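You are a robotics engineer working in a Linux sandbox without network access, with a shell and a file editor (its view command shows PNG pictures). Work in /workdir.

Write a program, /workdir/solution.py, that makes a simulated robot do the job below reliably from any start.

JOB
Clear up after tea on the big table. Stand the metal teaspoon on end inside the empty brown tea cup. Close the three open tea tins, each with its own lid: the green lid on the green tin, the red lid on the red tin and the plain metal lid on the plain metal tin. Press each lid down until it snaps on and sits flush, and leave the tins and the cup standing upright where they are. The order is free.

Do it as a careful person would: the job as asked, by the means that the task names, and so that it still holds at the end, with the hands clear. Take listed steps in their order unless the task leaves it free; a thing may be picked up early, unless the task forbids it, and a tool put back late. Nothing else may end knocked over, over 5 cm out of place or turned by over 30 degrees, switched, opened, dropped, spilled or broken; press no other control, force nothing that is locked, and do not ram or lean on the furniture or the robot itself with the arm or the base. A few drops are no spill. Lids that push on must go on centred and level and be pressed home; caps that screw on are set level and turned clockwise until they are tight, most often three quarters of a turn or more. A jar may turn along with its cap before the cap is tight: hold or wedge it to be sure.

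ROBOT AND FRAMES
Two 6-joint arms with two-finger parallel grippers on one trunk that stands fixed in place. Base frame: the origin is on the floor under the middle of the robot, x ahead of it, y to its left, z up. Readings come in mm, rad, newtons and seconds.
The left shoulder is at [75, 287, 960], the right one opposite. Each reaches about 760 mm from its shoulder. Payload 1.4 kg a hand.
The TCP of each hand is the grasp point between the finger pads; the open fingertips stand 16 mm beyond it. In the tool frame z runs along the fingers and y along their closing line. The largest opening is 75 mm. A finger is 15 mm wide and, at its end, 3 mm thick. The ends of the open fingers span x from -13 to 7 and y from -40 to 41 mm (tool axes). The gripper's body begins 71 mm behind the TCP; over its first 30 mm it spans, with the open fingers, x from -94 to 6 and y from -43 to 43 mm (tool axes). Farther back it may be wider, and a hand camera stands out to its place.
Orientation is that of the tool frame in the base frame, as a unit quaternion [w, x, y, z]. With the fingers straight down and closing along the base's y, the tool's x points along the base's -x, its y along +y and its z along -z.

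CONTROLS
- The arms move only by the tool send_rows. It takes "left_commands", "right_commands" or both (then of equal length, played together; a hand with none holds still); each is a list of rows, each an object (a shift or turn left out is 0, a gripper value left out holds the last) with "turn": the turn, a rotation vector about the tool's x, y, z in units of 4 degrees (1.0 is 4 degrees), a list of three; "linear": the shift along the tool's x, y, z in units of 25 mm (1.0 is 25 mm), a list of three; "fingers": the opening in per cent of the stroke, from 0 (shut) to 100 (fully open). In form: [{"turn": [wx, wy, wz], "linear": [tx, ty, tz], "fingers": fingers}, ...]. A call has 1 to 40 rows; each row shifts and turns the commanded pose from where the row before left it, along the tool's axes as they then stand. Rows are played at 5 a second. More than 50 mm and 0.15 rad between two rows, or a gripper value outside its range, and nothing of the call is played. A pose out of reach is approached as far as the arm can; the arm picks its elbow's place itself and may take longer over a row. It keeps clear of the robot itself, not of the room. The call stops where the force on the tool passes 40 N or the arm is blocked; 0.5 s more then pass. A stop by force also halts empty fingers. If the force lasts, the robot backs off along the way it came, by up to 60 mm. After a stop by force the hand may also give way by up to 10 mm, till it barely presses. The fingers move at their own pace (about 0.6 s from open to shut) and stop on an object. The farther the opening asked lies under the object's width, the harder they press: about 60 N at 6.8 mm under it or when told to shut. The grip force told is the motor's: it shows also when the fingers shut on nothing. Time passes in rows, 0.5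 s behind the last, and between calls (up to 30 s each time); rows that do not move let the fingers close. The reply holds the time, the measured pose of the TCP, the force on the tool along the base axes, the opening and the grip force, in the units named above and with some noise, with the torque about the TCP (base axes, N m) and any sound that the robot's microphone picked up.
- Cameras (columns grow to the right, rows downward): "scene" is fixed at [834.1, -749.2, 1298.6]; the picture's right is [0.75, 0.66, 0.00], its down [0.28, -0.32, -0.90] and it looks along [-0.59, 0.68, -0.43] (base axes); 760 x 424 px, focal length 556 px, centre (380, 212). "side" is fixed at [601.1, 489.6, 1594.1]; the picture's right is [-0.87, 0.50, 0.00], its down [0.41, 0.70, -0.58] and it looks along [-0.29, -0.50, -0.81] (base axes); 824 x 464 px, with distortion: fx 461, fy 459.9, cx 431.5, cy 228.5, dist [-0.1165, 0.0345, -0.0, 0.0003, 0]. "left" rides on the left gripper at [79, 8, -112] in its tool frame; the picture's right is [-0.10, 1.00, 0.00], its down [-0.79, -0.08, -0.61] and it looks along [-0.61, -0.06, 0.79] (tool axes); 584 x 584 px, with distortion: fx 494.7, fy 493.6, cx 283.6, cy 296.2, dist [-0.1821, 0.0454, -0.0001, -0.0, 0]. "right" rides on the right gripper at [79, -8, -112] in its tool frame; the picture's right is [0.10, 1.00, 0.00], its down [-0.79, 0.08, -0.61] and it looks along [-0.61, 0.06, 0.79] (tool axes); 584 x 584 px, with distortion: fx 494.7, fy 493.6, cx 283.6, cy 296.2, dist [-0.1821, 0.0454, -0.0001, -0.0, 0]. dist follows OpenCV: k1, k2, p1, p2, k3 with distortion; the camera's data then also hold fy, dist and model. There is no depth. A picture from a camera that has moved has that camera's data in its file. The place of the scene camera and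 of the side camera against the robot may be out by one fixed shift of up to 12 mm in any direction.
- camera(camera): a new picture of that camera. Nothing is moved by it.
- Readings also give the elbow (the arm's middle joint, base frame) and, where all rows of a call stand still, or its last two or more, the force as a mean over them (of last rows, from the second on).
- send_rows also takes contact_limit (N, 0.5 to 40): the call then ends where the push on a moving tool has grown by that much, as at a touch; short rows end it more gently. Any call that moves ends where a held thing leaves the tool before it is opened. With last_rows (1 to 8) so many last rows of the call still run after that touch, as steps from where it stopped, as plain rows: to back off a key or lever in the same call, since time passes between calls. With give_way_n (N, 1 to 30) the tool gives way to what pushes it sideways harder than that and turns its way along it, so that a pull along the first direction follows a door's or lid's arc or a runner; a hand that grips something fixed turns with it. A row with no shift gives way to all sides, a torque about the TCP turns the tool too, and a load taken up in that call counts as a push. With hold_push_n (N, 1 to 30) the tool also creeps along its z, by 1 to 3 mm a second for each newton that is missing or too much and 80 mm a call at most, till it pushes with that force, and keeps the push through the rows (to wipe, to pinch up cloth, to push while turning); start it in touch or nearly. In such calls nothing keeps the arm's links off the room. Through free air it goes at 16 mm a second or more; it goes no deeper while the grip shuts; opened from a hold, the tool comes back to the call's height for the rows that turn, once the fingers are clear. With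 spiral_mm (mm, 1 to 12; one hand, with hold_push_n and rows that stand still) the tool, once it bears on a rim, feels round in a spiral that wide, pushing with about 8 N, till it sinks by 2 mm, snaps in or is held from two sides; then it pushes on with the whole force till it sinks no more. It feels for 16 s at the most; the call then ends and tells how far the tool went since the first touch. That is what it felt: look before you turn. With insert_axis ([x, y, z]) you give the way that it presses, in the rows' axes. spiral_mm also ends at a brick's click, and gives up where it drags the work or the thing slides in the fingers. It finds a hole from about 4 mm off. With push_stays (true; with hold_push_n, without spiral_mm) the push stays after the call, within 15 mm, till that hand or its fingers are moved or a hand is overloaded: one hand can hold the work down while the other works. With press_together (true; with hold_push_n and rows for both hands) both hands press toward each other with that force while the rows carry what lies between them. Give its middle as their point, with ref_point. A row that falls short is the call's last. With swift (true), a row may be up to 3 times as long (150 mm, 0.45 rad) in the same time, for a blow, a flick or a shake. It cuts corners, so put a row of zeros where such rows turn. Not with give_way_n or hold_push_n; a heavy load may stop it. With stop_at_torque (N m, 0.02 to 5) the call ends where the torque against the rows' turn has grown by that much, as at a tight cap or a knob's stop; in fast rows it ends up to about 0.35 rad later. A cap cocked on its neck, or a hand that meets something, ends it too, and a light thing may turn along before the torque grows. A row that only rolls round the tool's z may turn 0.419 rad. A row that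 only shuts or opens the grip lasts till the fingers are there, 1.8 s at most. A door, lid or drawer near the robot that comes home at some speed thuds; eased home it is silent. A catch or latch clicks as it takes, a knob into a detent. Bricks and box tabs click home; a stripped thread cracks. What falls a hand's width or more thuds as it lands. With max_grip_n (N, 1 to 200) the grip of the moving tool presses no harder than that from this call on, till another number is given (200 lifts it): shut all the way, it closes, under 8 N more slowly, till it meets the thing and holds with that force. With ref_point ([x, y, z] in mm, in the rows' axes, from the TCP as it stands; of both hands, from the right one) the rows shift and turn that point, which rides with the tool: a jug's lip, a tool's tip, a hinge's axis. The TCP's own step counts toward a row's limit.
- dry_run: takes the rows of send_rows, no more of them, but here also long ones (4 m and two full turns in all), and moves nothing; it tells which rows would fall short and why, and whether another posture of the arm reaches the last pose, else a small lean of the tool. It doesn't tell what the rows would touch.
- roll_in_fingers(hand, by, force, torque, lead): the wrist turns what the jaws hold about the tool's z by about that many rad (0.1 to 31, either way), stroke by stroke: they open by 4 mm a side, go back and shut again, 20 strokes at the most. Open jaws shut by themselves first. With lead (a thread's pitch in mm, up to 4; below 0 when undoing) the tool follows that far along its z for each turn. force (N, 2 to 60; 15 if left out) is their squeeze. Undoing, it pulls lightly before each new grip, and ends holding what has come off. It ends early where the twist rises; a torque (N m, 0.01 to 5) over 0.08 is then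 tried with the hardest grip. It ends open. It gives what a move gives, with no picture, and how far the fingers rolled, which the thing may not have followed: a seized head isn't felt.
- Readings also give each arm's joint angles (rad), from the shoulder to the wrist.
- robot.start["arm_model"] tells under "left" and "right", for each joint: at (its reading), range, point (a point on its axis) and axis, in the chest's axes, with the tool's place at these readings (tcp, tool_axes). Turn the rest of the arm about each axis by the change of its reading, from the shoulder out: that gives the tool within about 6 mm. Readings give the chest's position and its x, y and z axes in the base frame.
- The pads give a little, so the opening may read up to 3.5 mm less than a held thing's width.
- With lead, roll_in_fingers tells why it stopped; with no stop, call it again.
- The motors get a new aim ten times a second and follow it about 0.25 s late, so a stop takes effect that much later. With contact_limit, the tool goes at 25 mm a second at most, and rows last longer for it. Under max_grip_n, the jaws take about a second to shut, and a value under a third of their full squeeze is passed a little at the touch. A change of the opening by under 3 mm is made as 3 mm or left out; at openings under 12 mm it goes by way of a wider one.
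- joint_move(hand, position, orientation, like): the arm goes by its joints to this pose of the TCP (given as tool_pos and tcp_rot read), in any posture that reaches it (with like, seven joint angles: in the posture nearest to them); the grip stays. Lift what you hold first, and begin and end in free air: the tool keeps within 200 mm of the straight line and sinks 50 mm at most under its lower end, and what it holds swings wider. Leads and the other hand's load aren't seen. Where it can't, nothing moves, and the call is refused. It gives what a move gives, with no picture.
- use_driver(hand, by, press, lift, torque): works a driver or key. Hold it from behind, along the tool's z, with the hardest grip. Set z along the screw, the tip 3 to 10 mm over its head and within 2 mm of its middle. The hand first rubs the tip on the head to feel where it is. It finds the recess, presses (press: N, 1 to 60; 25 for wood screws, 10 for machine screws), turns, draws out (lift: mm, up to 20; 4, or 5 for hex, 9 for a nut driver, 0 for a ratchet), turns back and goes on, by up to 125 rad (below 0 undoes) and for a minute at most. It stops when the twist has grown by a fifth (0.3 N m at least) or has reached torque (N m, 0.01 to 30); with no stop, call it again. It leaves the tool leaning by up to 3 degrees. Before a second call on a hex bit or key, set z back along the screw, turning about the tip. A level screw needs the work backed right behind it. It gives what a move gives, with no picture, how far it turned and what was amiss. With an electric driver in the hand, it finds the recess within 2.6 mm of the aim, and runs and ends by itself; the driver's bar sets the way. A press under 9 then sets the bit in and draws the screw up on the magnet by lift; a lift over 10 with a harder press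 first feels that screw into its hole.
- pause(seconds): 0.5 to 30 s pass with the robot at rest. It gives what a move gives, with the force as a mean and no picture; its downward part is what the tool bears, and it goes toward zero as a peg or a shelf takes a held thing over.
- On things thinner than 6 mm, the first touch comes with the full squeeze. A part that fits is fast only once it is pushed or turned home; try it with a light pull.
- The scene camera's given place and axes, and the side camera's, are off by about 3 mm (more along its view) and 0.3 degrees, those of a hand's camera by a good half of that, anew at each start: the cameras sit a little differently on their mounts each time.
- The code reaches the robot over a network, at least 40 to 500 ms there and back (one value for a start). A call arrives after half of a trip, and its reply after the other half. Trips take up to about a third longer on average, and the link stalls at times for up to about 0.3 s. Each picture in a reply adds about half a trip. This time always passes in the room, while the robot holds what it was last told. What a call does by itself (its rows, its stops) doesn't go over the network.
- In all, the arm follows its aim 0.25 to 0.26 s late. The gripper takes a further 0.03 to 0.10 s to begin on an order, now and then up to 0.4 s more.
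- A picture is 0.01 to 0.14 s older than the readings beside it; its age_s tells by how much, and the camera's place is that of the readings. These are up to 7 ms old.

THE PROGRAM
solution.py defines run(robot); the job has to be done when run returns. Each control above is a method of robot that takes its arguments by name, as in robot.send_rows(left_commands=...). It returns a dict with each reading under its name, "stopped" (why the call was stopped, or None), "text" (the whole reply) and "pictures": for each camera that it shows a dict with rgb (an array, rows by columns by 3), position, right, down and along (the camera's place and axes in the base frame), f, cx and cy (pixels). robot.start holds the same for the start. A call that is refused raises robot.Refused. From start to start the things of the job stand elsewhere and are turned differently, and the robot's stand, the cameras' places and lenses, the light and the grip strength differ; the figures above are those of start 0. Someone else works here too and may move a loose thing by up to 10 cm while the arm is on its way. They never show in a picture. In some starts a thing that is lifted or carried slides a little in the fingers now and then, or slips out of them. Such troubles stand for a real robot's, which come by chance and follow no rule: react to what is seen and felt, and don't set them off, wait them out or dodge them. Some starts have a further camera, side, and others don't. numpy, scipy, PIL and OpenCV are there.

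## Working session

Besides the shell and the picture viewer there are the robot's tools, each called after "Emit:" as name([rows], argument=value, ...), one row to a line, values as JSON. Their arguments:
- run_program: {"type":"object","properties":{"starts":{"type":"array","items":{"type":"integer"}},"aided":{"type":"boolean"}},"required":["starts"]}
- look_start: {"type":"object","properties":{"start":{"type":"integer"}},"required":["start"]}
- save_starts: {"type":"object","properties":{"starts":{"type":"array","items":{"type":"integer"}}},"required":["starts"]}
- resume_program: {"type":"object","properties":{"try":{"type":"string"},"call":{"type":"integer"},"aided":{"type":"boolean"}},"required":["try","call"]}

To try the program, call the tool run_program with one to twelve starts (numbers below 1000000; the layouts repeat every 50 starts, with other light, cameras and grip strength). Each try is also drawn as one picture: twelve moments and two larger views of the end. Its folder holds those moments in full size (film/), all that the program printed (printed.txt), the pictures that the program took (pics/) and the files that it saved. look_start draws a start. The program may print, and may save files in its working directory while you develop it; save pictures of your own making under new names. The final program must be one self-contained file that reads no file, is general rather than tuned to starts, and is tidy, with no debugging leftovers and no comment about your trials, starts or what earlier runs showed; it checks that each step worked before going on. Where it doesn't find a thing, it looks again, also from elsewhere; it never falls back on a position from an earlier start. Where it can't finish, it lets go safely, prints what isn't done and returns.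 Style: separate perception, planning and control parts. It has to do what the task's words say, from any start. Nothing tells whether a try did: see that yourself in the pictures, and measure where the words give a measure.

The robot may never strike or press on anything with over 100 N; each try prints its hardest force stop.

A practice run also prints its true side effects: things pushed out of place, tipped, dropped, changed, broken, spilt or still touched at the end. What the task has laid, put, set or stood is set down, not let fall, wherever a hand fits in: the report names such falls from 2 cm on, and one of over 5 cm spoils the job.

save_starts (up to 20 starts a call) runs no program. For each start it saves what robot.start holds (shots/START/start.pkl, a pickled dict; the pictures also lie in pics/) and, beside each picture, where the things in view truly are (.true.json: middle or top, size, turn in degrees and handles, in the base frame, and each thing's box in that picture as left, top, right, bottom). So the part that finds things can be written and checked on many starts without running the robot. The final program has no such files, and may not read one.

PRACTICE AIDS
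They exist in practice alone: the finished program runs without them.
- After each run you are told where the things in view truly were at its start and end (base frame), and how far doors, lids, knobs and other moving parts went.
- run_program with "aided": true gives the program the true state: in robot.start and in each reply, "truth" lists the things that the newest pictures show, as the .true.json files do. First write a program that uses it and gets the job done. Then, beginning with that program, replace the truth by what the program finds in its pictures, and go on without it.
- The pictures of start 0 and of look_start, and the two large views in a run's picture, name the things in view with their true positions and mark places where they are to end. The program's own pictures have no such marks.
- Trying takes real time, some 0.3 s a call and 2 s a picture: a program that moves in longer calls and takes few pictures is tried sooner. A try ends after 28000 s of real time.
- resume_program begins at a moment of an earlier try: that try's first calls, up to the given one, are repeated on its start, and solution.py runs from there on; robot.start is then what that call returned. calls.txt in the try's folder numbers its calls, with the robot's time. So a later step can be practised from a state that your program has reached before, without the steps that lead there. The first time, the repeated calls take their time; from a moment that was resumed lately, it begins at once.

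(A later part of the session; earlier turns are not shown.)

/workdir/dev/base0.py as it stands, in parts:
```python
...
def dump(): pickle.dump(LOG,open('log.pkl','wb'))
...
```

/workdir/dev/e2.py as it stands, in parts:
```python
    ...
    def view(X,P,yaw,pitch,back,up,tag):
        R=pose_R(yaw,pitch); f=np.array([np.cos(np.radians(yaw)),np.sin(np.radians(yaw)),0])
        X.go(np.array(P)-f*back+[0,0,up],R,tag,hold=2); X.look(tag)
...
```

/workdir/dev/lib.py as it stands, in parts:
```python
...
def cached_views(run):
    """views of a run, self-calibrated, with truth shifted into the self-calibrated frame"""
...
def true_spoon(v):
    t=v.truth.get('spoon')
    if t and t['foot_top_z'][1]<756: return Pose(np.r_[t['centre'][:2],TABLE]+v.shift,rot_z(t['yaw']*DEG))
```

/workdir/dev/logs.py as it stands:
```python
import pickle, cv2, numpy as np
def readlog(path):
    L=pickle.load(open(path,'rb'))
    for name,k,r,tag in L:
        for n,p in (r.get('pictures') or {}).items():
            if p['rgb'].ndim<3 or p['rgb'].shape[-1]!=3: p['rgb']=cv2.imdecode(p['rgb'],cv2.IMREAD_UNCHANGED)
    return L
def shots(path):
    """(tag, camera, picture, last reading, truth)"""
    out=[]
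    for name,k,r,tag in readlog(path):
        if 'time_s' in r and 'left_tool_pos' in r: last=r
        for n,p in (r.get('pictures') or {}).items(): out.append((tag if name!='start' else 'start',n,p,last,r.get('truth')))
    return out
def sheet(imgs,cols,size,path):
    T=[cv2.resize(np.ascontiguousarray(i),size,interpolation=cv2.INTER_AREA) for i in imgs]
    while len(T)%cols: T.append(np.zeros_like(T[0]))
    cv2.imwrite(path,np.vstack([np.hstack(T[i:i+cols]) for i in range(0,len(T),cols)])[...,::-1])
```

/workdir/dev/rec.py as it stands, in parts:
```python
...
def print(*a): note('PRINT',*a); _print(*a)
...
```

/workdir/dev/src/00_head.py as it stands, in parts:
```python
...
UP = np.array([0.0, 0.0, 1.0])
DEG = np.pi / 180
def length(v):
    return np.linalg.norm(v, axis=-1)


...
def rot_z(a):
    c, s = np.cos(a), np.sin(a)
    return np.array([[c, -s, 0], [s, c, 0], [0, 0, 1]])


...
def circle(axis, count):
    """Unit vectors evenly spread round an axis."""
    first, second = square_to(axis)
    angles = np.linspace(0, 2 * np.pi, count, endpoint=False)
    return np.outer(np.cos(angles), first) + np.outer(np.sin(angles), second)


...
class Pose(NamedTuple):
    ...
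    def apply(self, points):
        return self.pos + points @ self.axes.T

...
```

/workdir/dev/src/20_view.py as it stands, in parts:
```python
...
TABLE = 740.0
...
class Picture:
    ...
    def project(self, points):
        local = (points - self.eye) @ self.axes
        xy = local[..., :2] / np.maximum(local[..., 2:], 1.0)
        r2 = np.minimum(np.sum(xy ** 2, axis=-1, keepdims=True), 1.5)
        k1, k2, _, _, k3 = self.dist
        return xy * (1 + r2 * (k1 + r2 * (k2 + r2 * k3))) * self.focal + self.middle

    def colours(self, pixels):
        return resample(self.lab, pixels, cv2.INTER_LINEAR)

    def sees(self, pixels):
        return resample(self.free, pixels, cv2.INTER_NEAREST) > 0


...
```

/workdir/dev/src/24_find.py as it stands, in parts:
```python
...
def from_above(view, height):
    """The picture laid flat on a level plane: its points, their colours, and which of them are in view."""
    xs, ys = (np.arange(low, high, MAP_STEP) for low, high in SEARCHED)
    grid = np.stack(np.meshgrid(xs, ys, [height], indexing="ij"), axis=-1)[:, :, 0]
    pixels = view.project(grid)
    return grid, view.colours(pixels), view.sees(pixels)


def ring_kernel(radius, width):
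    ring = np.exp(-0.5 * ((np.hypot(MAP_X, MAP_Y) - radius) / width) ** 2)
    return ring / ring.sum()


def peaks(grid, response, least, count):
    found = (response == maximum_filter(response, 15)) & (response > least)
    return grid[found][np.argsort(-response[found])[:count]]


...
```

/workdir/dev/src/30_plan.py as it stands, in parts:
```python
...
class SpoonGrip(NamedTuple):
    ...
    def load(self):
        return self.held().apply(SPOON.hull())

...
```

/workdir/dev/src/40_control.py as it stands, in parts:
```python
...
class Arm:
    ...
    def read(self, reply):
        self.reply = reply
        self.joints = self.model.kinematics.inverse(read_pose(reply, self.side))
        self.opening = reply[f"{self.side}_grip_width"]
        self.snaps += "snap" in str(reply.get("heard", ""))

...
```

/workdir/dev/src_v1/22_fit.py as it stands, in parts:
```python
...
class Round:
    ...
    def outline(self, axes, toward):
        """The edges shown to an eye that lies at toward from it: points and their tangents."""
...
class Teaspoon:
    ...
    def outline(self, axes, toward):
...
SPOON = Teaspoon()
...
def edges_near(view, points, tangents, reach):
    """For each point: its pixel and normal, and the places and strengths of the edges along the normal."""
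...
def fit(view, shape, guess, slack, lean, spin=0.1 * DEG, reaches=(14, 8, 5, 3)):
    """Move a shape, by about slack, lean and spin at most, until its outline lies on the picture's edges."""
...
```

View /tmp/s3.png

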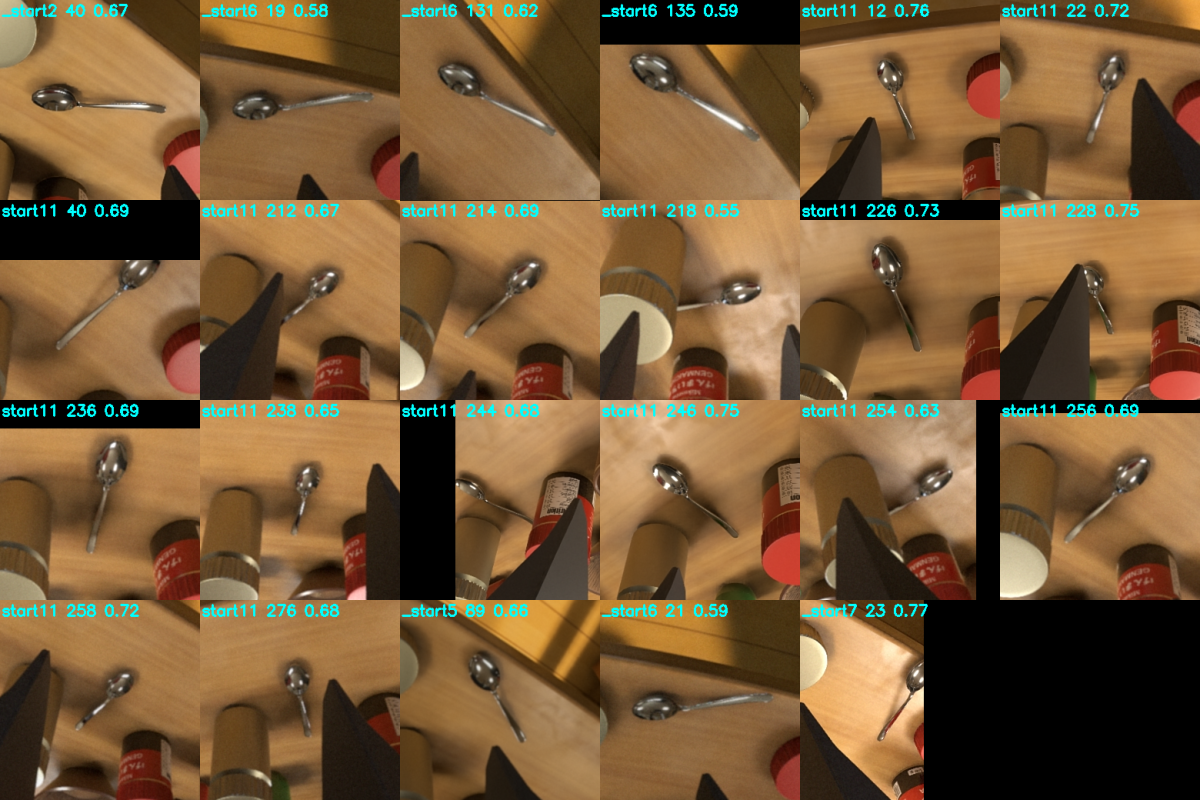

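```bash
cd /workdir && cat > dev/t21.py <<'E'
exec(open('/workdir/dev/lib.py').read())
def cands(view):
    grid, lab, free = from_above(view, TABLE + SPOON.BOWL_HEIGHT)
    if free.sum() < 100: return []
    wood = max(np.percentile(lab[..., 2][free], 70), 8.0)
    def greyness(colours): return np.clip(1 - colours[..., 2] / wood, 0, 1)
    def handle_contrast(places, turns):
        spine = SPOON.spine(np.linspace(SPOON.END + 5, SPOON.NECK - 5, 16))
        lanes = spine + np.array([[0, 0, 0], [0, -10, 0], [0, 10, 0]])[:, None]
        pixels = view.project(places[:, None] + np.einsum("tij,lpj->ltpi", turns, lanes))
        middle, left, right = greyness(view.colours(pixels))
        return np.mean(np.clip(middle - np.maximum(left, right), -0.1, 0.3) * view.sees(pixels[0]), axis=1)
    grey = np.where(free, greyness(lab), 0.3).astype(np.float32)
    blobs = cv2.filter2D(grey, -1, ring_kernel(0, 7.0) - ring_kernel(29, 3.0))
    turns = np.array([rot_z(yaw) for yaw in np.arange(0, 360, 1.5) * DEG])
    out=[]
    for rank,bowl in enumerate(peaks(grid, blobs, 0.2, 25)):
        places = bowl - turns @ [SPOON.BOWL, 0, SPOON.BOWL_HEIGHT]
        hc=handle_contrast(places, turns); best = np.argmax(hc)
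        fix = fit(view, SPOON, Pose(places[best], turns[best]), (8.0, 8.0, 1.0), 0.5 * DEG, 4 * DEG, (8, 5, 3, 3))
        P=Pose(fix.pos,fix.axes)
        x=np.linspace(-70,70,15); half=np.interp(x,(-70,15,45,70),(13,13,24,18))
        around=np.vstack([np.c_[x,s*half,0*x+4] for s in(-1,1)]); px=view.project(P.apply(around)); c=view.colours(px); se=view.sees(px)
        hue=np.degrees(np.arctan2(c[:,2],c[:,1])); w=((c[:,2]>.45*wood)&(hue>45)&(hue<95))
        bowlpts=np.array([SPOON.BOWL,0,9])+np.vstack([r*circle(UP,10)*[1.5,1,1] for r in(3,7,10)])
        bg=greyness(view.colours(view.project(P.apply(bowlpts)))).mean()
        out.append((fix,[rank,blobs[tuple(np.argwhere((grid==bowl).all(-1))[0])],hc[best],handle_contrast(fix.pos[None], fix.axes[None])[0],fix.score,fix.seen,w[se].mean() if se.any() else 0,bg]))
    return out
R=[]
for run in sys.argv[1:]:
    V=cached_views(os.path.basename(run))
    for j,v in enumerate(V):
        if v.eye[2]<1030 or v.opening<20: continue
        Ts=[true_spoon(u) for u in V[max(j-2,0):j+3]]; Ts=[T for T in Ts if T]
        got=False
        for f,F in cands(v):
            good=any(length(f.pos-T.pos)<15 and f.axes[:,0]@T.axes[:,0]>.98 for T in Ts); got|=good
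            R.append((v.run,v.i,good,f.pos,F))
        T=true_spoon(v)
        if T and not got and fit(v,SPOON,T,(5.,5.,1.),.5*DEG,3*DEG,(8,5,3,3)).seen>.9: print('no candidate',v.run,v.i)
pickle.dump(R,open('/tmp/spoonF.pkl','wb'))
E
time python dev/t21.py runs/010* runs/011* runs/013*
python - <<'E'
import pickle,numpy as np
np.set_printoptions(precision=2,suppress=True,linewidth=200)
R=pickle.load(open('/tmp/spoonF.pkl','rb'))
G=np.array([r[4] for r in R if r[2] and r[4][5]>.7]); B=np.array([r[4] for r in R if not r[2] and r[4][5]>.7])
print('rank blob hc0 hc score seen wood bowlgrey',len(G),len(B))
for p in (0,5,25,50,100): print(p,np.percentile(G,p,axis=0))
for r in R:
    F=r[4]
    if not r[2] and F[5]>.7 and F[4]>.45 and F[6]>.6 and F[3]>.06: print(r[0],r[1],r[3],np.array(F))
E
```

```text
no candidate 013_start11 218
rank blob hc0 hc score seen wood bowlgrey 99 2877
0 [0.   0.2  0.08 0.06 0.44 0.71 0.88 0.38]
5 [0.   0.36 0.15 0.14 0.48 0.77 0.95 0.59]
25 [0.   0.44 0.24 0.25 0.61 1.   1.   0.65]
50 [0.   0.5  0.28 0.28 0.69 1.   1.   0.68]
100 [21.    0.67  0.3   0.3   0.85  1.    1.    0.79]
010_start0 6 [670.08  70.63 740.08] [4.   0.33 0.11 0.11 0.51 0.75 0.82 0.78]
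010_start0 10 [590.56  33.54 739.88] [6.   0.34 0.17 0.14 0.49 1.   0.87 0.56]
010_start0 14 [ 432.24 -113.57  740.  ] [9.   0.3  0.27 0.24 0.46 1.   0.87 0.59]
010_start0 18 [712.07 148.11 740.02] [6.   0.33 0.06 0.07 0.46 1.   0.93 0.79]
010_start0 22 [689.57 154.48 740.19] [5.   0.36 0.19 0.14 0.56 0.94 0.75 0.84]
010_start0 22 [441.03 -44.91 740.02] [9.   0.33 0.16 0.16 0.48 0.88 0.96 0.43]
010_start0 22 [ 432.98 -118.99  739.98] [17.    0.28  0.25  0.21  0.48  1.    1.    0.53]
010_start0 93 [699.43 154.19 740.02] [4.   0.34 0.18 0.14 0.53 1.   0.87 0.76]
010_start0 160 [ 319.05 -238.54  740.03] [4.   0.32 0.28 0.28 0.5  1.   1.   0.54]
011_start1 13 [ 612.86 -311.26  739.96] [2.   0.4  0.25 0.23 0.46 1.   0.66 0.68]
011_start1 90 [662.82  69.11 739.95] [5.   0.32 0.12 0.12 0.48 0.97 0.69 0.76]
011_start1 90 [729.57 -17.87 739.95] [9.   0.26 0.25 0.2  0.48 1.   0.63 0.8 ]
011_start2 4 [542.18 -65.82 739.99] [14.    0.25  0.1   0.08  0.48  0.93  0.78  0.55]
011_start2 6 [735.16 256.3  740.13] [3.   0.32 0.24 0.28 0.52 1.   0.8  0.63]
011_start2 10 [546.41 -34.   739.98] [9.   0.26 0.08 0.07 0.45 0.93 0.7  0.53]
011_start2 10 [698.46 -60.53 739.99] [11.    0.26  0.13  0.13  0.46  1.    0.63  0.72]
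011_start2 16 [ 563.07 -279.47  740.07] [8.   0.28 0.3  0.29 0.49 1.   0.97 0.37]
011_start2 16 [ 625.38 -196.04  740.01] [9.   0.28 0.19 0.19 0.47 1.   0.63 0.38]
011_start2 16 [ 563.37 -325.16  739.96] [11.    0.27  0.27  0.27  0.49  1.    0.9   0.39]
011_start2 18 [632.75 143.58 739.88] [0.   0.46 0.09 0.14 0.49 1.   1.   0.69]
011_start2 26 [653.   163.64 740.09] [2.   0.39 0.19 0.16 0.55 1.   1.   0.61]
011_start2 30 [542.47 -47.23 740.01] [7.   0.3  0.09 0.08 0.47 1.   0.7  0.5 ]
011_start2 30 [347.99 -24.63 740.08] [9.   0.3  0.23 0.25 0.52 0.86 1.   0.54]
011_start2 36 [594.11 152.52 740.07] [7.   0.31 0.18 0.18 0.52 0.91 0.68 0.98]
011_start2 36 [ 563.62 -278.14  739.97] [12.    0.26  0.3   0.29  0.47  1.    1.    0.34]
011_start2 36 [ 563.73 -312.21  739.96] [13.    0.24  0.3   0.3   0.51  1.    0.97  0.35]
011_start2 40 [632.64 146.17 739.9 ] [9.   0.29 0.16 0.11 0.56 1.   0.8  0.76]
011_start2 40 [616.28 243.35 740.08] [16.    0.23  0.11  0.13  0.46  1.    0.77  0.52]
011_start3 4 [682.64 159.2  739.93] [5.   0.32 0.22 0.21 0.46 1.   1.   0.54]
011_start3 10 [675.94 199.83 739.84] [15.    0.21  0.3   0.29  0.51  0.8   1.    0.59]
011_start3 153 [417.13 -39.1  739.97] [4.   0.34 0.19 0.19 0.46 1.   0.9  0.52]
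011_start3 174 [693.89 140.72 740.03] [2.   0.42 0.15 0.15 0.54 1.   0.8  0.8 ]
011_start3 174 [690.72 251.98 740.08] [7.   0.26 0.06 0.09 0.45 1.   0.61 0.45]
011_start4 3 [597.85 182.45 739.85] [3.   0.32 0.18 0.14 0.56 1.   0.83 0.59]
011_start4 3 [692.15 217.72 739.98] [5.   0.27 0.26 0.25 0.48 1.   1.   0.5 ]
011_start4 3 [626.56 184.37 740.06] [11.    0.22  0.04  0.09  0.55  1.    0.7   0.61]
011_start4 5 [715.71 184.07 739.94] [12.    0.24  0.1   0.12  0.45  1.    1.    0.48]
011_start4 7 [663.66 131.2  739.94] [6.   0.3  0.08 0.07 0.45 0.94 0.75 0.63]
011_start4 17 [674.32  64.87 740.07] [2.   0.44 0.07 0.1  0.49 1.   0.97 0.69]
011_start4 17 [700.34 199.38 740.01] [3.   0.42 0.12 0.12 0.52 1.   1.   0.74]
011_start4 17 [595.49 200.76 740.05] [15.    0.22  0.06  0.07  0.52  0.84  0.79  0.46]
011_start4 19 [658.67 369.81 740.16] [5.   0.31 0.07 0.11 0.58 1.   0.78 0.52]
011_start4 19 [ 501.41 -170.14  739.96] [6.   0.3  0.12 0.1  0.49 0.79 0.92 0.53]
011_start4 110 [690.7  204.35 740.05] [4.   0.36 0.22 0.2  0.52 1.   0.9  0.77]
011_start4 110 [319.57 150.14 739.94] [8.   0.27 0.09 0.09 0.53 0.93 1.   0.48]
011_start4 153 [ 684.4  -149.25  739.99] [3.   0.32 0.12 0.12 0.47 1.   0.67 0.53]
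011_start5 14 [634.27 142.95 739.97] [3.   0.35 0.18 0.18 0.56 1.   1.   0.77]
011_start6 3 [688.86 210.21 740.12] [9.   0.22 0.25 0.25 0.49 1.   1.   0.5 ]
011_start6 21 [ 590.72 -211.2   739.99] [13.    0.21  0.08  0.06  0.45  1.    0.63  0.49]
011_start6 95 [691.39 196.81 739.94] [3.   0.39 0.22 0.19 0.54 1.   0.69 0.74]
013_start11 6 [758.76 162.97 739.83] [6.   0.22 0.16 0.14 0.47 1.   0.9  0.53]
013_start11 12 [598.91  76.49 740.05] [4.   0.34 0.06 0.09 0.5  1.   0.63 0.65]
013_start11 20 [482.43 -33.22 739.97] [2.   0.36 0.25 0.23 0.52 0.86 1.   0.54]
013_start11 22 [ 713.6  -203.12  740.04] [8.   0.26 0.11 0.1  0.47 0.86 0.62 0.46]
013_start11 28 [646.95 161.93 739.97] [0.   0.45 0.17 0.16 0.5  1.   0.77 0.88]
013_start11 38 [483.04 -34.25 740.05] [10.    0.25  0.1   0.11  0.5   0.85  0.96  0.44]
013_start11 46 [596.01  70.67 740.03] [6.   0.25 0.08 0.08 0.47 0.94 0.62 0.61]
013_start11 46 [312.85 487.11 740.06] [8.   0.23 0.25 0.19 0.47 0.76 1.   0.4 ]
013_start11 50 [595.13  86.81 740.06] [5.   0.34 0.06 0.09 0.45 1.   0.63 0.63]
013_start11 50 [651.88 117.41 739.96] [8.   0.25 0.09 0.08 0.51 1.   0.7  0.49]
013_start11 58 [ 661.97 -313.43  739.94] [4.   0.37 0.3  0.26 0.45 0.95 0.71 0.63]
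013_start11 58 [ 662.5  -279.73  740.11] [8.   0.29 0.24 0.19 0.45 0.86 0.85 0.59]
013_start11 164 [596.6   72.43 740.01] [3.   0.28 0.09 0.09 0.47 0.86 0.72 0.53]
013_start11 216 [500.06 -79.74 739.98] [0.   0.5  0.07 0.08 0.47 1.   0.9  0.65]
013_start11 216 [673.61 120.96 740.13] [5.   0.29 0.06 0.11 0.46 1.   0.67 0.57]
013_start11 216 [756.79 204.52 739.77] [11.    0.2   0.13  0.18  0.56  0.91  0.92  0.58]
013_start11 218 [716.01 152.25 740.02] [4.   0.31 0.2  0.19 0.63 0.9  0.75 0.67]
013_start11 228 [599.67  74.16 740.05] [2.   0.32 0.08 0.09 0.46 1.   0.63 0.63]
013_start11 242 [680.32 163.18 740.  ] [0.   0.38 0.19 0.21 0.53 1.   0.73 0.82]
013_start11 244 [649.93 162.34 740.01] [0.   0.45 0.17 0.18 0.56 1.   0.8  0.87]
013_start11 256 [698.11 -12.32 740.  ] [2.   0.39 0.14 0.14 0.48 1.   0.77 0.69]
013_start11 262 [600.67  80.85 740.13] [2.   0.26 0.09 0.08 0.45 1.   0.73 0.67]
013_start11 264 [743.26 166.03 740.09] [7.   0.24 0.29 0.28 0.5  1.   1.   0.51]
013_start11 264 [760.5  165.5  739.92] [8.   0.23 0.23 0.24 0.47 0.94 1.   0.54]
013_start11 266 [596.82  82.26 740.11] [2.   0.35 0.08 0.11 0.47 1.   0.63 0.68]
013_start11 276 [ 660.79 -289.6   740.04] [2.   0.34 0.23 0.12 0.45 0.95 0.75 0.68]
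013_start2 8 [616.94  66.21 739.97] [2.   0.38 0.16 0.15 0.45 0.93 0.92 0.69]
013_start2 12 [696.16 -59.21 739.98] [10.    0.25  0.14  0.12  0.46  1.    0.63  0.72]
013_start2 18 [ 563.15 -277.64  740.02] [9.   0.28 0.29 0.28 0.49 1.   0.93 0.41]
013_start2 18 [ 563.9  -317.77  740.02] [10.    0.28  0.3   0.3   0.52  1.    0.87  0.43]
013_start2 20 [636.28 145.63 739.85] [1.   0.44 0.08 0.13 0.51 1.   1.   0.7 ]
013_start2 26 [ 565.94 -330.71  740.12] [6.   0.36 0.29 0.16 0.47 1.   0.73 0.69]
013_start2 64 [660.79 166.47 740.06] [16.    0.26  0.18  0.19  0.58  0.84  0.72  0.72]
013_start2 101 [579.98 -10.65 740.12] [8.   0.3  0.1  0.08 0.45 1.   0.77 0.53]
013_start2 101 [747.05 -56.56 740.04] [20.    0.21  0.08  0.07  0.47  0.72  0.95  0.44]
013_start2 138 [ 565.4  -319.25  739.92] [3.   0.38 0.3  0.29 0.5  1.   0.87 0.62]
013_start2 138 [ 563.79 -269.45  739.99] [5.   0.32 0.23 0.25 0.51 1.   1.   0.61]
013_start2 169 [615.21  61.39 740.01] [0.   0.4  0.09 0.09 0.48 1.   0.83 0.75]
013_start4 5 [597.   181.04 739.88] [1.   0.32 0.17 0.08 0.56 1.   0.9  0.59]
013_start4 5 [690.62 218.44 739.96] [4.   0.28 0.26 0.26 0.51 1.   1.   0.5 ]
013_start4 5 [645.84 219.21 740.11] [14.    0.2   0.17  0.28  0.5   1.    1.    0.29]
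013_start4 9 [ 685.56 -149.43  739.93] [6.   0.29 0.15 0.16 0.48 1.   0.73 0.48]
013_start4 15 [465.41 -46.61 740.03] [10.    0.27  0.23  0.24  0.59  0.8   1.    0.59]
013_start4 19 [674.47  63.   740.01] [1.   0.48 0.06 0.06 0.5  1.   0.9  0.73]
013_start4 19 [695.1  198.36 739.95] [3.   0.43 0.16 0.17 0.55 1.   1.   0.73]
013_start4 21 [ 501.78 -169.58  739.98] [4.   0.32 0.13 0.11 0.47 0.76 0.92 0.54]
013_start4 21 [658.32 370.88 740.16] [7.   0.31 0.08 0.08 0.6  1.   0.82 0.52]
013_start4 98 [690.39 204.03 740.04] [4.   0.36 0.21 0.19 0.57 1.   0.9  0.77]
013_start4 98 [319.35 148.07 739.9 ] [10.    0.27  0.1   0.1   0.51  0.93  1.    0.46]
013_start4 136 [ 683.53 -149.26  740.05] [5.   0.31 0.12 0.12 0.48 1.   0.67 0.52]
013_start4 156 [696.44 219.35 740.15] [1.   0.36 0.2  0.19 0.48 1.   1.   0.59]
013_start4 158 [696.62 218.89 740.15] [1.   0.37 0.22 0.19 0.47 1.   1.   0.6 ]
013_start5 8 [733.68 250.35 740.14] [5.   0.32 0.23 0.28 0.49 1.   0.87 0.6 ]
013_start5 8 [624.22  73.72 740.01] [6.   0.29 0.16 0.12 0.46 0.76 1.   0.48]
013_start5 18 [ 560.57 -294.73  739.89] [4.   0.26 0.29 0.3  0.46 1.   0.67 0.4 ]
013_start5 25 [321.95 -20.71 739.98] [12.    0.22  0.17  0.16  0.49  1.    0.93  0.42]
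013_start5 89 [650.38 157.33 740.29] [8.   0.25 0.1  0.07 0.45 1.   0.67 0.61]
013_start6 5 [693.26 210.44 740.15] [6.   0.25 0.26 0.24 0.5  1.   1.   0.52]
013_start6 23 [ 590.46 -211.72  740.01] [15.    0.2   0.07  0.07  0.46  1.    0.63  0.49]
013_start6 103 [692.74 198.54 740.09] [3.   0.41 0.25 0.22 0.59 0.9  0.81 0.79]
013_start6 146 [ 614.63 -199.82  740.12] [10.    0.23  0.1   0.09  0.47  0.75  0.64  0.64]
013_start6 174 [696.35 206.12 740.05] [6.   0.24 0.28 0.27 0.46 1.   1.   0.48]
013_start7 7 [657.09 169.57 739.98] [2.   0.48 0.17 0.16 0.5  1.   0.97 0.76]
013_start7 15 [ 605.19 -259.32  740.06] [4.   0.36 0.28 0.14 0.46 1.   0.67 0.71]
013_start7 17 [ 603.33 -207.75  739.93] [6.   0.25 0.3  0.3  0.47 1.   0.67 0.59]
013_start7 19 [669.71 248.79 740.04] [2.   0.38 0.18 0.19 0.57 0.96 1.   0.71]
013_start7 23 [658.97  -3.5  740.01] [11.    0.25  0.07  0.1   0.49  1.    0.67  0.45]
013_start7 60 [656.74 157.8  739.97] [1.   0.43 0.1  0.1  0.46 1.   0.87 0.69]
013_start7 95 [674.36 251.24 740.09] [1.   0.42 0.19 0.16 0.56 0.89 0.88 0.74]
013_start7 129 [663.15 349.43 740.12] [5.   0.31 0.14 0.15 0.58 1.   0.63 0.58]
013_start7 138 [438.1    9.81 740.25] [0.   0.6  0.3  0.3  0.75 1.   1.   0.68]
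013_start7 138 [664.39 350.87 740.11] [4.   0.3  0.13 0.15 0.61 0.96 0.68 0.58]
013_start7 160 [423.96  10.18 739.92] [1.   0.37 0.25 0.25 0.56 1.   1.   0.6 ]
013_start7 162 [424.93   9.63 739.99] [1.   0.45 0.24 0.23 0.57 1.   1.   0.63]
013_start7 162 [424.73   4.23 739.94] [11.    0.26  0.11  0.09  0.47  1.    0.97  0.26]
013_start7 164 [425.14  10.59 739.9 ] [1.   0.37 0.27 0.25 0.57 1.   1.   0.62]
013_start7 164 [428.43   9.27 739.93] [9.   0.25 0.16 0.14 0.45 1.   0.9  0.36]
013_start7 166 [427.15   9.12 740.07] [0.   0.5  0.25 0.29 0.62 1.   1.   0.65]
013_start7 166 [659.03 170.17 739.98] [1.   0.46 0.17 0.17 0.49 0.82 0.96 0.75]
013_start7 166 [681.35  34.31 740.07] [7.   0.25 0.19 0.15 0.5  0.94 0.93 0.57]
013_start7 166 [ 608.83 -231.8   740.12] [8.   0.24 0.17 0.2  0.56 1.   0.83 0.48]
013_start7 166 [425.94  -0.48 739.99] [12.    0.21  0.16  0.17  0.48  1.    1.    0.47]
013_start7 194 [502.49 308.5  740.05] [7.   0.27 0.17 0.16 0.47 1.   0.7  0.83]
real	0m45.866s
user	0m46.186s
sys	0m0.693s
```

```bash
cd /workdir && cat > dev/t22.py <<'E'
exec(open('/workdir/dev/lib.py').read())
def tint(c): return c[...,1:]/(c[...,:1]+16)
def cands(view):
    grid, lab, free = from_above(view, TABLE + SPOON.BOWL_HEIGHT)
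    t=tint(lab); hue=np.degrees(np.arctan2(t[...,1],t[...,0])); wd=free&(hue>50)&(hue<90)&(length(t)>.15)
    if wd.sum() < 100: return []
    wood=np.median(t[wd],axis=0)
    def odd(colours): return np.clip(length(tint(colours)-wood)/length(wood), 0, .8)
    def lanes(places, turns, inner, outers):
        pixels = view.project(places[:, None] + np.einsum("tij,lpj->ltpi", turns, np.array([inner,*outers])))
        v = odd(view.colours(pixels)); se=view.sees(pixels).all(axis=0)
        return np.sum((v[0]-v[1:].max(axis=0))*se,axis=1)/(se.sum(axis=1)+2)
    spine = SPOON.spine(np.linspace(SPOON.END + 5, SPOON.NECK - 5, 16))
    H=(spine,[spine+[0,9,0],spine-[0,9,0]])
    a=np.linspace(-2.3,2.3,16); ring=lambda k,m,z: np.c_[SPOON.BOWL+(22.5*k+m)*np.cos(a),(14*k+m)*np.sin(a),0*a+z]
    Bo=(ring(.7,0,10),[ring(1,5,11)])
    grey = np.where(free, odd(lab), 0.3).astype(np.float32)
    blobs = cv2.filter2D(grey, -1, ring_kernel(0, 7.0) - ring_kernel(29, 3.0))
    turns = np.array([rot_z(yaw) for yaw in np.arange(0, 360, 1.5) * DEG])
    out=[]
    for rank,bowl in enumerate(peaks(grid, blobs, 0.2, 15)):
        places = bowl - turns @ [SPOON.BOWL, 0, SPOON.BOWL_HEIGHT]
        hc=lanes(places, turns,*H); best = np.argmax(hc)
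        fix = fit(view, SPOON, Pose(places[best], turns[best]), (8.0, 8.0, 1.0), 0.5 * DEG, 4 * DEG, (8, 5, 3, 3))
        out.append((fix,[rank,blobs[tuple(np.argwhere((grid==bowl).all(-1))[0])],hc[best],lanes(fix.pos[None], fix.axes[None],*H)[0],lanes(fix.pos[None], fix.axes[None],*Bo)[0],fix.score,fix.seen]))
    return out
R=[]
for run in sys.argv[1:]:
    V=cached_views(os.path.basename(run))
    for j,v in enumerate(V):
        if v.eye[2]<1030 or v.opening<20: continue
        Ts=[true_spoon(u) for u in V[max(j-4,0):j+5]]; Ts=[T for T in Ts if T]
        got=False
        for f,F in cands(v):
            good=any(length(f.pos-T.pos)<15 and f.axes[:,0]@T.axes[:,0]>.98 for T in Ts); got|=good
            near=any(length(f.pos-T.pos)<90 for T in Ts)
            R.append((v.run,v.i,good,f.pos,F,near))
        T=true_spoon(v)
        if T and not got and fit(v,SPOON,T,(5.,5.,1.),.5*DEG,3*DEG,(8,5,3,3)).seen>.9: print('no candidate',v.run,v.i)
G=np.array([r[4] for r in R if r[2] and r[4][6]>.7])
print('rank blob hc0 hc bowl score seen',len(G))
for p in (0,5,25,50,100): print(p,np.percentile(G,p,axis=0))
tot=lambda F:F[3]+F[4]+F[5]
print(np.sort([tot(F) for F in G])[:25])
for r in sorted([r for r in R if not r[2] and r[4][6]>.7],key=lambda r:-tot(r[4]))[:14]: print(r[0],r[1],r[3],np.array(r[4]),round(tot(r[4]),2),r[5])
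E
time python dev/t22.py runs/010* runs/011* runs/013*
```

```text
no candidate 013_start7 60
rank blob hc0 hc bowl score seen 90
0 [0.   0.2  0.03 0.02 0.12 0.55 0.71]
5 [0.   0.25 0.09 0.07 0.18 0.6  0.79]
25 [0.   0.35 0.16 0.17 0.31 0.66 1.  ]
50 [1.   0.41 0.33 0.32 0.37 0.7  1.  ]
100 [13.    0.53  0.57  0.56  0.55  0.85  1.  ]
[0.87 0.87 0.88 0.9  0.92 0.93 0.93 0.98 1.03 1.04 1.07 1.07 1.12 1.12 1.15 1.15 1.16 1.16 1.17 1.22 1.23 1.24 1.25 1.28 1.28]
013_start7 138 [438.11   9.81 740.24] [0.   0.45 0.36 0.35 0.38 0.75 1.  ] 1.48 False
011_start6 9 [580.57 154.85 740.01] [2.   0.4  0.32 0.32 0.4  0.48 1.  ] 1.19 False
013_start4 19 [667.68 248.23 739.89] [6.   0.32 0.09 0.06 0.39 0.72 0.79] 1.17 False
013_start6 11 [581.23 154.62 740.01] [2.   0.39 0.28 0.3  0.39 0.47 1.  ] 1.17 False
013_start4 23 [591.62 210.43 740.23] [0.   0.39 0.05 0.1  0.45 0.58 0.93] 1.13 False
013_start2 26 [649.48   2.38 739.93] [4.   0.43 0.08 0.07 0.52 0.53 0.8 ] 1.13 False
011_start2 36 [595.11 153.74 739.99] [13.    0.26  0.33  0.32  0.26  0.52  0.9 ] 1.1 False
011_start5 14 [542.59  87.81 740.21] [8.   0.36 0.18 0.14 0.38 0.5  0.91] 1.03 False
010_start0 14 [679.84 139.05 740.21] [12.    0.28  0.16  0.14  0.46  0.42  0.75] 1.02 False
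011_start3 10 [571.21 109.63 740.11] [5.   0.32 0.3  0.3  0.27 0.45 1.  ] 1.02 False
010_start0 14 [597.3   96.57 739.94] [0.   0.44 0.19 0.13 0.41 0.47 1.  ] 1.02 False
011_start2 14 [525.87  64.53 740.16] [8.   0.36 0.16 0.18 0.33 0.51 0.91] 1.01 False
013_start6 62 [ 667.76 -208.39  739.95] [10.    0.27  0.05  0.06  0.49  0.46  0.79] 1.0 False
013_start7 166 [427.21   8.92 740.1 ] [4.   0.33 0.15 0.17 0.21 0.62 1.  ] 1.0 False
real	0m44.970s
user	0m44.810s
sys	0m0.922s
```

```bash
cd /workdir && python - <<'E'
s=open('dev/t21.py').read()
s=s.replace("w[se].mean() if se.any() else 0,bg]))","w[se].mean() if se.any() else 0,bg,tex,sharp(fix),rough]))")
s=s.replace("        out.append((fix,[rank","""        bl=view.colours(view.project(P.apply(np.array([SPOON.BOWL,0,9])+np.vstack([r*circle(UP,16)*[1.55,1,1] for r in(2,4,6,8,10)]))))[:,0]; tex=bl.std()/(bl.mean()+16)
        rough=np.median(np.abs(np.diff(c[:,0])))
        out.append((fix,[rank""")
s=s.replace("    out=[]\n","""    out=[]
    def sharp(fix):
        p,t=SPOON.outline(fix.axes,UP); px,n,pl,st,fr=edges_near(view,fix.pos+p,t,3); st=st.max(axis=1); sl=1.5*np.sqrt(st/(1-st+1e-6)); return np.median(sl[fr]) if fr.any() else 0
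""")
s=s.replace("V[max(j-2,0):j+3]","V[max(j-4,0):j+5]").replace("R.append((v.run,v.i,good,f.pos,F))","R.append((v.run,v.i,good or (v.run=='013_start7' and length(f.pos-[432,10,740])<9 and F[4]>.55),f.pos,F))")
open('dev/t21.py','w').write(s)
E
python dev/t21.py runs/010* runs/011* runs/013* 
cat > /tmp/b.py <<'E'
import pickle,numpy as np
from scipy.optimize import minimize
np.set_printoptions(precision=2,suppress=True,linewidth=200)
R=[r for r in pickle.load(open('/tmp/spoonF.pkl','rb')) if r[4][5]>.7]
X=np.array([r[4] for r in R]); y=np.array([r[2] for r in R])
print('rank blob hc0 hc score seen wood bowlgrey tex sharp rough')
for p in (2,10,50): print(p,np.percentile(X[y],p,axis=0))
print('false',np.percentile(X[~y],[50,90],axis=0))
Z=np.c_[X[:,1],X[:,3],X[:,4],X[:,6],X[:,7],np.minimum(X[:,8],.3),np.minimum(X[:,9],6),np.minimum(X[:,10],4)]; sd=Z.std(0); Zs=np.c_[(Z-Z.mean(0))/sd,np.ones(len(Z))]
w=minimize(lambda w:np.logaddexp(0,-(2*y-1)*(Zs@w)).sum()+.5*(w[:-1]**2).sum(),np.zeros(Zs.shape[1])).x
print(w,w[:-1]/sd); s=Zs@w
print(np.sort(s[y])[:24])
for i in np.argsort(-s*1.0+y*1e3)[:8]: print(R[i][0],R[i][1],R[i][3],X[i],round(s[i],1))
for i in np.argsort(s+~y*1e3)[:8]: print('T',R[i][0],R[i][1],R[i][3],X[i],round(s[i],1))
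E
python /tmp/b.py
```

```text
no candidate 013_start11 218
rank blob hc0 hc score seen wood bowlgrey tex sharp rough
2 [0.   0.23 0.1  0.1  0.46 0.73 0.91 0.56 0.2  3.97 0.9 ]
10 [0.   0.38 0.17 0.17 0.56 0.83 1.   0.62 0.25 4.78 1.09]
50 [0.   0.5  0.28 0.28 0.68 1.   1.   0.67 0.3  7.94 2.08]
false [[ 7.    0.28  0.05  0.03  0.31  1.    0.73  0.6   0.16  1.65  2.73]
 [15.    0.4   0.16  0.13  0.47  1.    1.    0.82  0.36  5.34  5.85]]
[  1.15   0.83   2.35   1.68  -0.4    1.07   0.83   0.44 -10.99] [13.97 10.85 17.63  6.16 -2.56 10.54  0.45  0.41]
[-5.95 -4.18 -2.92 -2.38 -1.33 -0.81 -0.62 -0.55  0.54  0.59  0.75  0.76  1.1   1.16  1.21  1.32  1.51  1.57  1.63  1.92  1.97  2.09  2.2   2.68]
013_start4 15 [465.41 -46.61 740.03] [10.    0.27  0.23  0.24  0.59  0.8   1.    0.59  0.29  8.37  2.68] 0.1
013_start7 19 [669.71 248.79 740.04] [2.   0.38 0.18 0.19 0.57 0.96 1.   0.71 0.24 6.22 3.2 ] 0.1
013_start4 19 [695.1  198.36 739.95] [3.   0.43 0.16 0.17 0.55 1.   1.   0.73 0.19 5.6  4.06] -0.2
011_start2 26 [653.   163.64 740.09] [2.   0.39 0.19 0.16 0.55 1.   1.   0.61 0.3  4.13 2.71] -0.7
013_start7 7 [657.09 169.57 739.98] [2.   0.48 0.17 0.16 0.5  1.   0.97 0.76 0.3  3.25 4.36] -0.7
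013_start7 95 [674.36 251.24 740.09] [1.   0.42 0.19 0.16 0.56 0.89 0.88 0.74 0.24 5.2  3.62] -0.9
013_start11 244 [649.93 162.34 740.01] [0.   0.45 0.17 0.18 0.56 1.   0.8  0.87 0.77 3.74 3.98] -1.1
011_start2 6 [735.16 256.3  740.13] [3.   0.32 0.24 0.28 0.52 1.   0.8  0.63 0.26 6.14 7.79] -1.1
T 013_start11 270 [532.1  -42.46 740.06] [4.   0.22 0.14 0.14 0.44 0.84 1.   0.56 0.2  3.22 6.21] -5.9
T 011_start4 9 [491.51 -38.74 740.03] [4.   0.37 0.21 0.11 0.46 0.95 0.9  0.38 0.24 3.44 2.33] -4.2
T 013_start11 222 [535.5  -25.88 740.06] [7.   0.21 0.16 0.17 0.54 0.72 0.91 0.65 0.34 4.84 4.48] -2.9
T 013_start4 11 [487.9  -41.28 740.02] [4.   0.37 0.21 0.18 0.44 0.89 1.   0.56 0.24 5.6  2.88] -2.4
T 010_start0 93 [435.76 -44.35 740.05] [21.    0.2   0.22  0.26  0.61  0.82  1.    0.73  0.4   9.65  0.9 ] -1.3
T 013_start11 232 [522.38 -33.03 739.91] [0.   0.46 0.08 0.06 0.58 0.78 0.91 0.66 0.25 6.85 2.3 ] -0.8
T 013_start11 40 [480.56 -31.55 739.99] [1.   0.43 0.28 0.24 0.48 1.   1.   0.58 0.25 4.63 2.79] -0.6
T 013_start7 23 [394.7   94.02 740.  ] [4.   0.33 0.2  0.19 0.54 0.93 0.88 0.6  0.32 8.13 5.14] -0.6
```

```bash
cd /workdir && ls dev dev/src runs && wc -l dev/src/* && cat dev/build.sh
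```

```text
dev:
ba.py
ba2.py
base0.py
build.sh
e1.py
e2.py
e3.py
e4.py
e5.py
e6.py
e7.py
err.pkl
err.py
err2.py
exlib.py
fit0.py
geo.py
kin.py
lib.py
logs.py
moved.py
p.npy
rec.py
sh.py
src
src_v1
state.py
t1.py
t10.py
t11.py
t12.py
t13.py
t14.py
t2.py
t20.py
t21.py
t22.py
t3.py
t4.py
t5.py
t6.py
t7.py
t8.py
t9.py
truth.py
x1.py

dev/src:
00_head.py
10_arm.py
20_view.py
22_fit.py
24_find.py
26_scene.py
30_plan.py
40_control.py
50_job.py

runs:
003_start0
004_start0
005_start0
006_start0
006_start1
007_start0
008_start0
009_start11
009_start14
009_start2
009_start3
009_start7
009_start9
010_start0
011_start1
011_start2
011_start3
011_start4
011_start5
011_start6
012_start5
013_start11
013_start2
013_start4
013_start5
013_start6
013_start7
  111 dev/src/00_head.py
  128 dev/src/10_arm.py
   87 dev/src/20_view.py
  153 dev/src/22_fit.py
  142 dev/src/24_find.py
  131 dev/src/26_scene.py
  200 dev/src/30_plan.py
  116 dev/src/40_control.py
  437 dev/src/50_job.py
 1505 total
#!/bin/bash
cd /workdir
if [ "$1" = final ]; then cat dev/src/*.py | grep -v '#D$' > solution.py; else cat dev/src/*.py dev/rec.py > solution.py; fi
python -c "import ast;ast.parse(open('/workdir/solution.py').read())" && wc -l solution.py
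```

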